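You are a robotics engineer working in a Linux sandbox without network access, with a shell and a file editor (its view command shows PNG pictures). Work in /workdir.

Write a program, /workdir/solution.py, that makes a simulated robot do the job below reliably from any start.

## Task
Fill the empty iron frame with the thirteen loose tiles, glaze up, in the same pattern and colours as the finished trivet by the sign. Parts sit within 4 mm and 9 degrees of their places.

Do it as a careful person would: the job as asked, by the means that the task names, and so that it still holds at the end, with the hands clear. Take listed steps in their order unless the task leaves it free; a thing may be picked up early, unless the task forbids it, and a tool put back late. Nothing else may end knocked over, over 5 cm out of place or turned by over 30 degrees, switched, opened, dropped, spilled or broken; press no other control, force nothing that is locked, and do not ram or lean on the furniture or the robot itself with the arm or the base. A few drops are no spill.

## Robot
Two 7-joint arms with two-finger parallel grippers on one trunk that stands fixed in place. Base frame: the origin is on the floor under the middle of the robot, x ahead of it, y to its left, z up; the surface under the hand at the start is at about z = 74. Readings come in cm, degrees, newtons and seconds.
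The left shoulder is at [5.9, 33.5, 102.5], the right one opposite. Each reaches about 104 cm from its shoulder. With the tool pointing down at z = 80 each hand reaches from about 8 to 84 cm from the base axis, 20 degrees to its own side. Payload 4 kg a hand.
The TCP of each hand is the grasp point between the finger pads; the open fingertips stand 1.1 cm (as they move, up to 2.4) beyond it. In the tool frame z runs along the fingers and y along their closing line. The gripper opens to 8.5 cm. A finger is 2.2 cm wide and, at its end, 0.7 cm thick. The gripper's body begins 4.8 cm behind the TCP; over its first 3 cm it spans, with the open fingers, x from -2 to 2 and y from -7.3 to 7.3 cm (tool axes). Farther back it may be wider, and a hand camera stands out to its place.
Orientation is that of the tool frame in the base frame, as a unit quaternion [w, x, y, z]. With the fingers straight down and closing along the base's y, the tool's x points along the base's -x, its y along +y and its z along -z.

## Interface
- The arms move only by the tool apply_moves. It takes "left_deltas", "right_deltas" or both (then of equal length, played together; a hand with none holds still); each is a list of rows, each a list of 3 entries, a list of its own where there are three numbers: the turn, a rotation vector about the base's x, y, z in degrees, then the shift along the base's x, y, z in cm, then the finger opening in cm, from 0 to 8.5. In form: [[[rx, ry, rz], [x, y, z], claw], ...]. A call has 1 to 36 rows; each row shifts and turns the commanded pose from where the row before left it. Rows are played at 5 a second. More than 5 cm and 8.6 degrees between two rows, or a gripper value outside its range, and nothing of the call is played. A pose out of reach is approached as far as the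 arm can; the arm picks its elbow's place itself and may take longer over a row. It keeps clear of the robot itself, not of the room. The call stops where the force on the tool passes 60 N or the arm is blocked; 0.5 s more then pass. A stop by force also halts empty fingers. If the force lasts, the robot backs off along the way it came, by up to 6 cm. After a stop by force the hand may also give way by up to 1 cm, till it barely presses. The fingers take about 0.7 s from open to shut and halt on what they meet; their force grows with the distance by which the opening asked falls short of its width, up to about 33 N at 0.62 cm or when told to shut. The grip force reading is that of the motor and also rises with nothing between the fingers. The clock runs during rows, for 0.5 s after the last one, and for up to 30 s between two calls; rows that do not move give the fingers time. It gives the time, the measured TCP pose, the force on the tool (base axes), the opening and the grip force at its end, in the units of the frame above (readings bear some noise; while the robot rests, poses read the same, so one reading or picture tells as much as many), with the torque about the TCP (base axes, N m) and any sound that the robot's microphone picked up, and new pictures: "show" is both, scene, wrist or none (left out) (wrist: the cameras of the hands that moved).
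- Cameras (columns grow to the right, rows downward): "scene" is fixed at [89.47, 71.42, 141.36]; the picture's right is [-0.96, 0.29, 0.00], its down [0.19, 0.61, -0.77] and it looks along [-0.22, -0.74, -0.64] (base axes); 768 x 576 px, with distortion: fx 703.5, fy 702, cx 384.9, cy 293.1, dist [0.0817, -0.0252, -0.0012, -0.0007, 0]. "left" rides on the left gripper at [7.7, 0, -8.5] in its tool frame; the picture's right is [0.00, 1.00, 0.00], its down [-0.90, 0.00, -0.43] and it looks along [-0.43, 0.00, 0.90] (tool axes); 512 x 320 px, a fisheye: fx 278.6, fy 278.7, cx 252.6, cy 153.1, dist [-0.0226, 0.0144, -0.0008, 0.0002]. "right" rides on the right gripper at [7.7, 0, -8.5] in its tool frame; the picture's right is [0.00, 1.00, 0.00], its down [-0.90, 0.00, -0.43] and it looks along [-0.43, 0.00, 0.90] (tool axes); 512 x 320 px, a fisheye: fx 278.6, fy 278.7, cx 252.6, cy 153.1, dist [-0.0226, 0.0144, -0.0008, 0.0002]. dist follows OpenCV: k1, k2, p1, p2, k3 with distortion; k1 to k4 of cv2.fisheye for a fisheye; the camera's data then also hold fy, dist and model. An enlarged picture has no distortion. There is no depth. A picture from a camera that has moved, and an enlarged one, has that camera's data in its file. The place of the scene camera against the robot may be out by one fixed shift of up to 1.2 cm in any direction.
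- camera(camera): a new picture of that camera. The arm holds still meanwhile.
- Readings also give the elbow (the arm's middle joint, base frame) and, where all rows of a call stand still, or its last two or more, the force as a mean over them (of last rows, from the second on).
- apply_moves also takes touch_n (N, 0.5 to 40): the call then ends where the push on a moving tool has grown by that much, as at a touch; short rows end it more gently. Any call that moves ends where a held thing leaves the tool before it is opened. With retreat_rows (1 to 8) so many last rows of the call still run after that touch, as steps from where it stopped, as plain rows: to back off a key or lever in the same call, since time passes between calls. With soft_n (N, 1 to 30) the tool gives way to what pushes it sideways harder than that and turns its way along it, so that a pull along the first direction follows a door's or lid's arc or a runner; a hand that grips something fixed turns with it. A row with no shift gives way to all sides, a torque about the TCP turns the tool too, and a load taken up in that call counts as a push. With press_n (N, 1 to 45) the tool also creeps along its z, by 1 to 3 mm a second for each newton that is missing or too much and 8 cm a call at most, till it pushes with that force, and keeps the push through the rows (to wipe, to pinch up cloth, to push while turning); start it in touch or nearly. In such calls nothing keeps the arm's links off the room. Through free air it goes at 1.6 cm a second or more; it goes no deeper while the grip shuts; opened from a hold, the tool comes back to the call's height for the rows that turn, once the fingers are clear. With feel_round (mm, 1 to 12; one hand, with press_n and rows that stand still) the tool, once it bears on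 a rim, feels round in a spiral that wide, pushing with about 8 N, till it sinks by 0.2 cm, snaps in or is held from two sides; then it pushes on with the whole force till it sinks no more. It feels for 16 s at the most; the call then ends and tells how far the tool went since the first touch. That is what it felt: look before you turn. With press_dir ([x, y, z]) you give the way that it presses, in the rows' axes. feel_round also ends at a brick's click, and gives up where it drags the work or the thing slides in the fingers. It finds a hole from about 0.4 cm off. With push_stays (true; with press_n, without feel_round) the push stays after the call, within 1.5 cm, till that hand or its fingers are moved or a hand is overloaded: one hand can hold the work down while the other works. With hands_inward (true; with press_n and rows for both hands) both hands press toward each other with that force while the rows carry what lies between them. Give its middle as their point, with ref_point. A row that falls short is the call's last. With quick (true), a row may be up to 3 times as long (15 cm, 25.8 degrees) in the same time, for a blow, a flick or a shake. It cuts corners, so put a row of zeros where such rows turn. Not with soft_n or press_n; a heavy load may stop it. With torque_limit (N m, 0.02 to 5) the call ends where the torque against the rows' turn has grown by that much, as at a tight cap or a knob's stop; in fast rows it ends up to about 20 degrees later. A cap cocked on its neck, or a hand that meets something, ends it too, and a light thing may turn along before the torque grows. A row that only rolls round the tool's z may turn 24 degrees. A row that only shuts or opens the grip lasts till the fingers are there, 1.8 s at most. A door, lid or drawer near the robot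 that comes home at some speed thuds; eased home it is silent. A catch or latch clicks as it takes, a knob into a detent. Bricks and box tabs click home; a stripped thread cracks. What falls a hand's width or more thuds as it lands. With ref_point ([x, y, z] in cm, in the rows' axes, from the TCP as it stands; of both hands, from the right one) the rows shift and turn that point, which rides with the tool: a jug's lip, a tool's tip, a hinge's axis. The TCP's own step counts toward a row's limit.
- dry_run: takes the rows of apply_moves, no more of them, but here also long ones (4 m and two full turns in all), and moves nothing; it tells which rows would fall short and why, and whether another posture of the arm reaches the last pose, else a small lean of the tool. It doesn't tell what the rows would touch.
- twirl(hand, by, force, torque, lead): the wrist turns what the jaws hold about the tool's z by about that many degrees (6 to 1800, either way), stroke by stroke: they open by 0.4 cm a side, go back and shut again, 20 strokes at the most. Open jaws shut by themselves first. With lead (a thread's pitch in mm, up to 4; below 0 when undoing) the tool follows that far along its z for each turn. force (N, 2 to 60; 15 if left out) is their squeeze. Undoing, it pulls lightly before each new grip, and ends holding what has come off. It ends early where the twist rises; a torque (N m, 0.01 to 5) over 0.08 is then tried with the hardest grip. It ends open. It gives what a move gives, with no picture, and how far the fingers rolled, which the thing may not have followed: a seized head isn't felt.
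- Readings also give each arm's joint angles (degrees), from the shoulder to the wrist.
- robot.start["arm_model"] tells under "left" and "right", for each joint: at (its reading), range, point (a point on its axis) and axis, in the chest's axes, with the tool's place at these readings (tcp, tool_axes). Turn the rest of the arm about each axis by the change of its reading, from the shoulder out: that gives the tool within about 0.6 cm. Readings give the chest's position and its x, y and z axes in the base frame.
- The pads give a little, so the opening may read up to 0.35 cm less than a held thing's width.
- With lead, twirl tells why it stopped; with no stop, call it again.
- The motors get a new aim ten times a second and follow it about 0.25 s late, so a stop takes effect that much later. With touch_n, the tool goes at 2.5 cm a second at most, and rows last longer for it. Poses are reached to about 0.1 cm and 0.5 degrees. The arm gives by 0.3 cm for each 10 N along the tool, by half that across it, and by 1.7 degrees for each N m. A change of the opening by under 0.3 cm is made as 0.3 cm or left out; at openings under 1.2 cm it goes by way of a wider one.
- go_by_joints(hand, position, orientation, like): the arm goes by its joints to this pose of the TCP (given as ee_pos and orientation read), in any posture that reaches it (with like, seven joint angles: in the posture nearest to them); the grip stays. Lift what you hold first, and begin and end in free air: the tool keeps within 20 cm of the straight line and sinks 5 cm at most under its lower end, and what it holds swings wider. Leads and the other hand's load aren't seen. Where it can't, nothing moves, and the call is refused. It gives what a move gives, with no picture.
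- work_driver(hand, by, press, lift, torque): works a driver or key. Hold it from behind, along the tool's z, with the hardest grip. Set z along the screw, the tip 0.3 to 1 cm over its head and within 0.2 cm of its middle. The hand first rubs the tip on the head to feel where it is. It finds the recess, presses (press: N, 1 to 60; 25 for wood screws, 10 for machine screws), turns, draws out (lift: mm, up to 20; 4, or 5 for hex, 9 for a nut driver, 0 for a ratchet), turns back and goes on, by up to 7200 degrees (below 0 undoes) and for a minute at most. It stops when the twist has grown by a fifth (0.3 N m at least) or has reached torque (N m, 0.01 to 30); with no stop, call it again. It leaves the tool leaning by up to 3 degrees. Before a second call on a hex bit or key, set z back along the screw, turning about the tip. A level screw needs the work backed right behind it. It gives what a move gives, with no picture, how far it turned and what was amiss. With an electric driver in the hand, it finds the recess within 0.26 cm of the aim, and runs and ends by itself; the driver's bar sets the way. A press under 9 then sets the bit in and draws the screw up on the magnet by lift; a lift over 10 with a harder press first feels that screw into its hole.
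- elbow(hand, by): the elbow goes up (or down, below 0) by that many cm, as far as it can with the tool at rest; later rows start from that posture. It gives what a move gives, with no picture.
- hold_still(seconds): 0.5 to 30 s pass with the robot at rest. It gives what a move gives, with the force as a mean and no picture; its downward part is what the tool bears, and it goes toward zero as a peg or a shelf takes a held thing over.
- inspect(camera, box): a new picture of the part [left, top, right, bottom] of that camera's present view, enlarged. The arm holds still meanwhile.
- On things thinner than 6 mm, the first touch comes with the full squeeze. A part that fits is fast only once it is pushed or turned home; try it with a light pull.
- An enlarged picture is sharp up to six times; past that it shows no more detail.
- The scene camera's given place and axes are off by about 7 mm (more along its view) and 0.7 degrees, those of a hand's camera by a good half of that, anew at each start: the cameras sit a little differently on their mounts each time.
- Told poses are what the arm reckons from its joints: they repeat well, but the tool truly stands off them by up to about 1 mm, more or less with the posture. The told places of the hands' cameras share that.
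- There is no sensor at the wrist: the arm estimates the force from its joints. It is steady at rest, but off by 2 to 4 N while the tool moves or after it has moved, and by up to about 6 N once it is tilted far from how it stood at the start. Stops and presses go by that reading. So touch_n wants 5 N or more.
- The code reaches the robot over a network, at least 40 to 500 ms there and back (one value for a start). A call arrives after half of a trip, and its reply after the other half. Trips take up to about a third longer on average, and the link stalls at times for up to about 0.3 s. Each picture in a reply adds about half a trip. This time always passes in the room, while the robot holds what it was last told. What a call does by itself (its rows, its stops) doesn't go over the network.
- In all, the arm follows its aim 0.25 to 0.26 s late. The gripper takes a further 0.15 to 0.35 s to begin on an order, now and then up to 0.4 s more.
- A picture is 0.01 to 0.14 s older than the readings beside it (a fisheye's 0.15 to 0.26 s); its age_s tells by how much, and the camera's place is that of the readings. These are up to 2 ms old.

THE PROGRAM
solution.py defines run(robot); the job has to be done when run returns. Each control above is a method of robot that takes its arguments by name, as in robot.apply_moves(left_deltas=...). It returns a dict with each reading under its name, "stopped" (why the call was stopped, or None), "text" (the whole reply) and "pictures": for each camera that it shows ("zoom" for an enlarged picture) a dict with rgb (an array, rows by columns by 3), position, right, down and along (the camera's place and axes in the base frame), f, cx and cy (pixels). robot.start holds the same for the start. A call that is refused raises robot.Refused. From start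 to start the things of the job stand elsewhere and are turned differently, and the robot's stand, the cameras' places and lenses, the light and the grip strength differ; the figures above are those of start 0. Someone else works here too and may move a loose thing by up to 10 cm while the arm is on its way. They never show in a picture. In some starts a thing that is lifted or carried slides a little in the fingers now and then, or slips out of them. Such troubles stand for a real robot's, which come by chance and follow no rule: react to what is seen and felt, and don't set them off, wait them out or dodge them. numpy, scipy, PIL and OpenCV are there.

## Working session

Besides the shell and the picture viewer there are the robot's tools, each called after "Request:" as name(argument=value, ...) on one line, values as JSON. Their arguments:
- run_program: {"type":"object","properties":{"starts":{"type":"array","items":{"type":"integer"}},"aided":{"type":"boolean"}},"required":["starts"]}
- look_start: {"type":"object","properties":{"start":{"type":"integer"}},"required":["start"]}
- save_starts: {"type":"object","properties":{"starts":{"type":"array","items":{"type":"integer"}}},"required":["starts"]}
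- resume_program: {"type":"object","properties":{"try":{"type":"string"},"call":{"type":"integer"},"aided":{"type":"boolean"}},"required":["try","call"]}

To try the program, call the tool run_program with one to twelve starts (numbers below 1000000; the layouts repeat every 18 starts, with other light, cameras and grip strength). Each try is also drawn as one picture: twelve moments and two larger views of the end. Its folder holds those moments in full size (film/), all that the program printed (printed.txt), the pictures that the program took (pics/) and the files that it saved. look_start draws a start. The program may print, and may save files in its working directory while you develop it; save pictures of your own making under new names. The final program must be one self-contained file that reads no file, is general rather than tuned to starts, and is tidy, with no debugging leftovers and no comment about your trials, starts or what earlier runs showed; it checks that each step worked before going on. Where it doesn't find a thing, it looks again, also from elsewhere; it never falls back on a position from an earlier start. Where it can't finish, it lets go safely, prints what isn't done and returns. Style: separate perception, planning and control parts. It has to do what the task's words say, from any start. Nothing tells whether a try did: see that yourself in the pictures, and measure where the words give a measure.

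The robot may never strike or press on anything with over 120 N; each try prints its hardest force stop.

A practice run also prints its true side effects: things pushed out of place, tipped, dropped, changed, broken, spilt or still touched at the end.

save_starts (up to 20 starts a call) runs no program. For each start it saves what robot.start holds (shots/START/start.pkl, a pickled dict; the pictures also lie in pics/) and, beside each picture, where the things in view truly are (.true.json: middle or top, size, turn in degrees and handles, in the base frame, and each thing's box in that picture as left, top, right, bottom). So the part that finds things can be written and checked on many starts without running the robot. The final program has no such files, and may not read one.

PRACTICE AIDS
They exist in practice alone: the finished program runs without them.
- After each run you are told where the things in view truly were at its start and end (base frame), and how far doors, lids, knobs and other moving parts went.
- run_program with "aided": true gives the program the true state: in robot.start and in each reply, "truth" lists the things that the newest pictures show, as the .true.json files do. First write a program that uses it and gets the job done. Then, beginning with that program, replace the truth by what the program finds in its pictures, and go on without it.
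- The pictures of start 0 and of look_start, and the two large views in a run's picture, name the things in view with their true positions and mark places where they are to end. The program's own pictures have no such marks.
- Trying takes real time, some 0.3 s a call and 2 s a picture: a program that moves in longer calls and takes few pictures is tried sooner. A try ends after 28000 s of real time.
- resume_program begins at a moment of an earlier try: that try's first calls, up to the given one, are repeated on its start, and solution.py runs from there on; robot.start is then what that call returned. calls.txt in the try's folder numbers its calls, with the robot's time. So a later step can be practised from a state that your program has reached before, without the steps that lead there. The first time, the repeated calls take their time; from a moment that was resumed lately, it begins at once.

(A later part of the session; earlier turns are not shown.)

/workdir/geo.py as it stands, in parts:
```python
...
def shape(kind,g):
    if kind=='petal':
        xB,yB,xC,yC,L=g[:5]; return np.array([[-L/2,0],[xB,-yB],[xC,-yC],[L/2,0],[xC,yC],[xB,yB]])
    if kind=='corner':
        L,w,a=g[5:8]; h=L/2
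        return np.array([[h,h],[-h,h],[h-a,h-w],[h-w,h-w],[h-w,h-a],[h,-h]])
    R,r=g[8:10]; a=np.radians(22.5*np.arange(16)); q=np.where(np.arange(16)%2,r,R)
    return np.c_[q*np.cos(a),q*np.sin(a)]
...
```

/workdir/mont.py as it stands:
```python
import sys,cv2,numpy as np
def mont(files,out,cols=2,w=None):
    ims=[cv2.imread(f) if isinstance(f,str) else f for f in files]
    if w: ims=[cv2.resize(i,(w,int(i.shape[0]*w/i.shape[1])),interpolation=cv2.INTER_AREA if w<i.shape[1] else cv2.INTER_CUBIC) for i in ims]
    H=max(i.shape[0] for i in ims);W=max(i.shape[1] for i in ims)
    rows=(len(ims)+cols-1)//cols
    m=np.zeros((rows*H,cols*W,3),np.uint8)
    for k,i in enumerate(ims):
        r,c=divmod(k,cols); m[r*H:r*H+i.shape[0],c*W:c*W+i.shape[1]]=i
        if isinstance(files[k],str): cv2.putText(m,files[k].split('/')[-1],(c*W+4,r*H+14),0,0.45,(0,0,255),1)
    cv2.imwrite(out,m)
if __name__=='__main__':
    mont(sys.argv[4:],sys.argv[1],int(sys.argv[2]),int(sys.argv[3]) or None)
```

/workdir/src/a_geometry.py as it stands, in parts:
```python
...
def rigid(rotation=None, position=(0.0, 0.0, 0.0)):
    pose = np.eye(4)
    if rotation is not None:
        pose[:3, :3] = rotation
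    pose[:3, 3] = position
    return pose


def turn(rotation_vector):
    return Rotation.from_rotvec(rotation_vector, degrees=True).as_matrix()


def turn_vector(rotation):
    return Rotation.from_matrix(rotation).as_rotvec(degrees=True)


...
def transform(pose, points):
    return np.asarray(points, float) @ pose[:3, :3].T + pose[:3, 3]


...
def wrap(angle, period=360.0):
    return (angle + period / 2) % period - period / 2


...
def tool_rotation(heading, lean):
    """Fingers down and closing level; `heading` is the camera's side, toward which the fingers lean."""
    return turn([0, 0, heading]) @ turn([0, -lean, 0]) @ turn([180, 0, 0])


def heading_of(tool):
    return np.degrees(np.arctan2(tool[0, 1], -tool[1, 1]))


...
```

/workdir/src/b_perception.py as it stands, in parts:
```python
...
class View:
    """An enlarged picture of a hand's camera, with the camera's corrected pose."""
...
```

View /workdir/tmp/a.png

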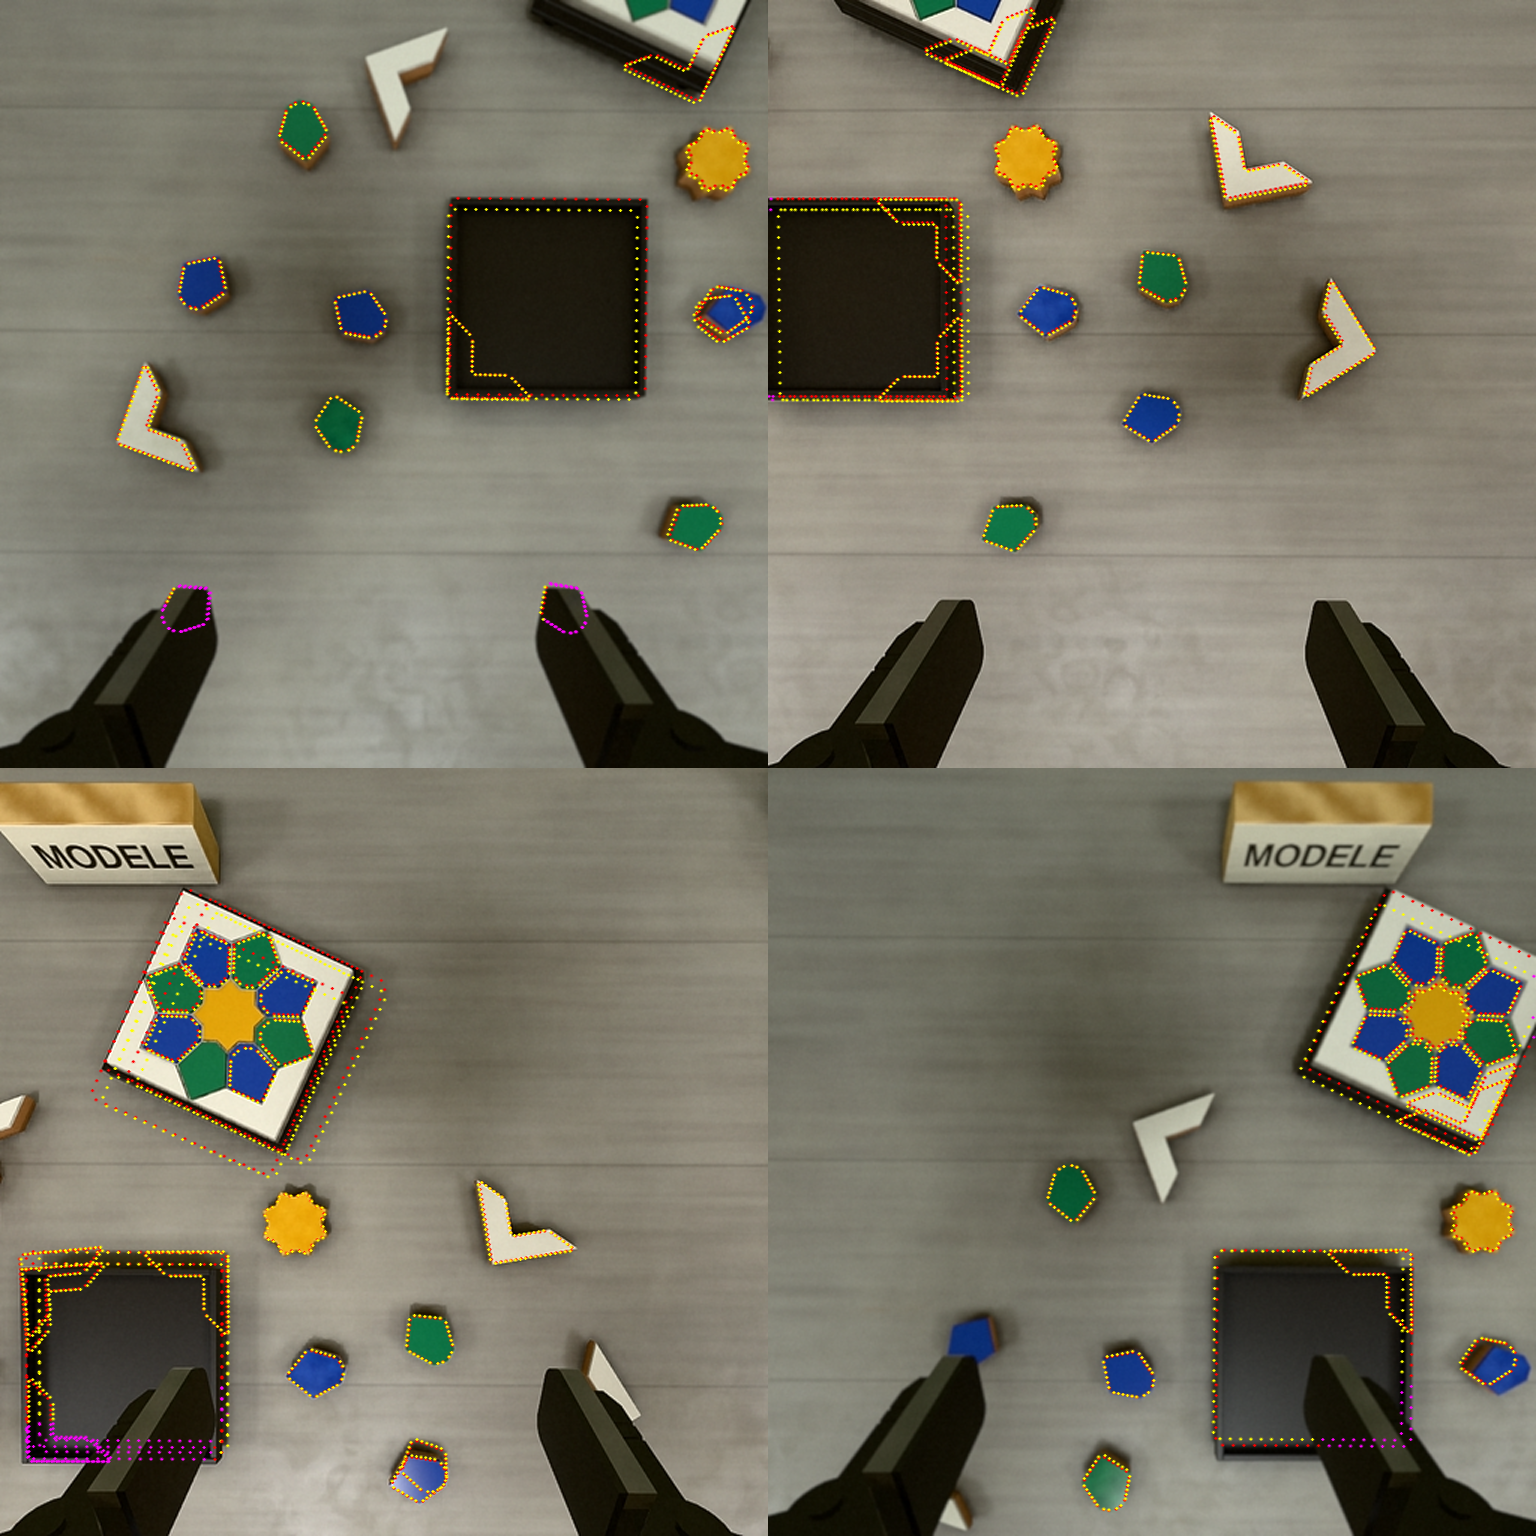

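```bash
cd /workdir/src; cat > d_control.py <<'EOF'
# ======================================================================================
# Control
# ======================================================================================

MAX_ROWS = 36
ROW_TURN = 8.0


class Setback(Exception):
    """A step did not work; the job goes on from a fresh look at the table."""


class Arm:
    """One arm with its gripper and camera."""

    def __init__(self, robot, side):
        self.robot, self.side = robot, side
        self.lens = robot.start["pictures"][side]
        self.mount = np.eye(4)
        self.read(robot.start)
        self.claw = min(self.opening, 8.5)

    def read(self, reply):
        w, x, y, z = reply[f"{self.side}_orientation"]
        self.tool = rigid(Rotation.from_quat([x, y, z, w]).as_matrix(), reply[f"{self.side}_ee_pos"])
        self.opening = reply[f"{self.side}_width"]

    def unwound_heading(self, tool):
        """The heading, counted so that the wrist never turns through its stop."""
        middle = -25.0 if self.side == "left" else 25.0
        return middle + wrap(heading_of(tool) - middle)

    def rows_between(self, start, goal, stride):
        first, last = self.unwound_heading(start), self.unwound_heading(goal)
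        bearing = turn([0, 0, -first]) @ start[:3, :3]
        swing = turn_vector(turn([0, 0, -last]) @ goal[:3, :3] @ bearing.T)
        shift = goal[:3, 3] - start[:3, 3]
        count = int(max(1, np.ceil(np.linalg.norm(shift) / stride),
                        np.ceil(np.linalg.norm(np.abs(swing) + [0, 0, abs(last - first)]) / ROW_TURN)))
        rotations = [turn([0, 0, first + part * (last - first)]) @ turn(part * swing) @ bearing
                     for part in np.linspace(0, 1, count + 1)]
        return [[turn_vector(after @ before.T).tolist(), (shift / count).tolist(), self.claw]
                for before, after in zip(rotations, rotations[1:])]

    def still_rows(self, count):
        return [[[0.0, 0.0, 0.0], [0.0, 0.0, 0.0], self.claw]] * count

    def play(self, rows, **options):
        """Play rows; tells why the robot stopped, or None."""
        for first in range(0, len(rows), MAX_ROWS):
            reply = self.robot.apply_moves(**{f"{self.side}_deltas": rows[first:first + MAX_ROWS]}, **options)
            self.read(reply)
            if reply["stopped"]:
                return reply["stopped"]
        return None

    def travel(self, *waypoints, stride=4.0, claw=None):
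        """Go through free air along straight lines, and come to rest."""
        self.claw = self.claw if claw is None else float(claw)
        rows = [row for start, goal in zip((self.tool,) + waypoints, waypoints)
                for row in self.rows_between(start, goal, stride)]
        stopped = self.play(rows + self.still_rows(2))
        if stopped:
            raise Setback(f"the {self.side} arm was stopped: {stopped}")
        if np.linalg.norm(self.tool[:3, 3] - waypoints[-1][:3, 3]) > 1.5:
            raise Setback(f"the {self.side} arm fell short of its goal")

    def feel_to(self, goal, stride=0.4, force=7.0):
        """Go slowly to a pose; tells whether it got there without being stopped."""
        return self.play(self.rows_between(self.tool, goal, stride) + self.still_rows(1), touch_n=force) is None

    def set_claw(self, opening):
        self.claw = float(np.clip(opening, 0.0, 8.5))
        self.play(self.still_rows(2))

    def look(self, point, radius):
        """An enlarged picture of what lies within `radius` of a point."""
        local = transform(np.linalg.inv(self.tool @ CAMERA_IN_TOOL @ self.mount), point)
        ends = (local[:2] + [[-radius, 0.0], [radius, 0.0]]) / max(local[2], 3.0)
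        lengths = np.maximum(np.linalg.norm(ends, axis=1, keepdims=True), 1e-6)
        pixels = self.lens["f"] * ends * np.arctan(lengths) / lengths + [self.lens["cx"], self.lens["cy"]]
        size = np.array(self.lens["rgb"].shape[1::-1])
        low = np.clip(pixels.min(axis=0) - [0, 8], 0, size - 16)
        high = np.clip(pixels.max(axis=0) + [0, 8], low + 16, size)
        reply = self.robot.inspect(camera=self.side, box=[int(edge) for edge in (*low, *high)])
        return View(reply["pictures"]["zoom"], self.mount, self.opening)


EOF
cd ..; cat > rec.py <<'EOF'


import pickle as _pickle
class _Recorder:
    def __init__(self, robot):
        self._r=robot; self.start=robot.start; self.Refused=robot.Refused; self.shots=[]; self.last=robot.start; self.n=0
    def __getattr__(self, name):
        def call(**kw):
            import sys
            rep=getattr(self._r,name)(**kw); self.n+=1
            f=sys._getframe(1); chain=[]
            while f and len(chain)<5: chain.append(f.f_code.co_name); f=f.f_back
            if name=='inspect':
                p=dict(rep['pictures']['zoom']); p.update(cam=kw['camera'],box=kw['box'],call=self.n,chain=chain,truth=rep.get('truth'),prev={k:v for k,v in self.last.items() if k not in('pictures','truth','text')})
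                arm=sys._getframe(1).f_locals.get('self'); p['mount']=getattr(arm,'mount',None)
                p['rgb']=cv2.imencode('.png',p['rgb'])[1]
                with open('shots.pkl','ab') as out: _pickle.dump(p,out)
                print(f'  [{self.n}] picture {len(self.shots)} {chain[1:3]} f={p["f"]}'); self.shots.append(1)
            else:
                self.last=rep
                side='left' if 'left_deltas' in kw or kw.get('hand')=='left' else 'right'
                notes=[l for l in rep['text'].split('\n') if not l.startswith(('left_','right_','chest','clock')) and 'joints allow' not in l]
                print(f'  [{self.n}] t={rep.get("clock")} {chain[1:3]} {side} {rep.get(side+"_ee_pos")} w={rep.get(side+"_width")} F={rep.get(side+"_wrist_force")} J={np.round(rep.get(side+"_joint angles",[])).astype(int).tolist()}', ' | '.join(n[:150] for n in notes))
            return rep
        return call
_run=run
def run(robot):
    _run(_Recorder(robot))
EOF
cat >> dev.py <<'EOF'
def load(run):
    out=[]
    with open(glob.glob(f'/workdir/runs/{run}*')[0]+'/shots.pkl','rb') as f:
        while True:
            try: p=pickle.load(f)
            except EOFError: break
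            p['rgb']=cv2.imdecode(p['rgb'],1); out.append(p)
    return out
def view_of(s,mount=None):
    return View(s,s['mount'] if mount is None else mount,s['prev'][s['cam']+'_width'])
EOF
cat > e4.py <<'EOF'
def eye_pose(eye,heading,lean):
    R=tool_rotation(heading,lean); return rigid(R,np.array(eye)-R@CAMERA_IN_TOOL[:3,3])
def run(robot):
    arms={s:Arm(robot,s) for s in('left','right')}; T=robot.start['truth']
    for s,x,y in (('left',52,20),('right',52,-17),('right',76,-17),('left',76,20)):
        a=arms[s]; a.travel(eye_pose((x,y,111),0,25)); a.look([x+9,y,75.6],29)
    arms['right'].travel(rigid(tool_rotation(0,0),(45,-35,100)))
    F=[t for t in T if t['name'].startswith('empty')][0]['centre']; a=arms['left']
    a.travel(eye_pose((F[0]-3,F[1]+1,97),-25,20)); a.look(np.array(F)+[0,0,1],11)
    P=[t for t in T if 'petal' in t['name']]; t=min(P,key=lambda t:np.hypot(t['centre'][0]-55,t['centre'][1]-25)); c=np.array(t['centre'])+[0,0,.8]
    for h,lean,off in ((80,0,(0,0,6)),(-10,25,(-2,5,11)),(-10,0,(0,-3,4.5)),(-100,0,(0,0,6))):
        a.travel(rigid(tool_rotation(h,lean),c+turn([0,0,h])@off)); a.look(c,4.5)
EOF
cat src/a_*.py src/b_*.py src/d_*.py e4.py rec.py > solution.py
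```

```text
(no output)
```

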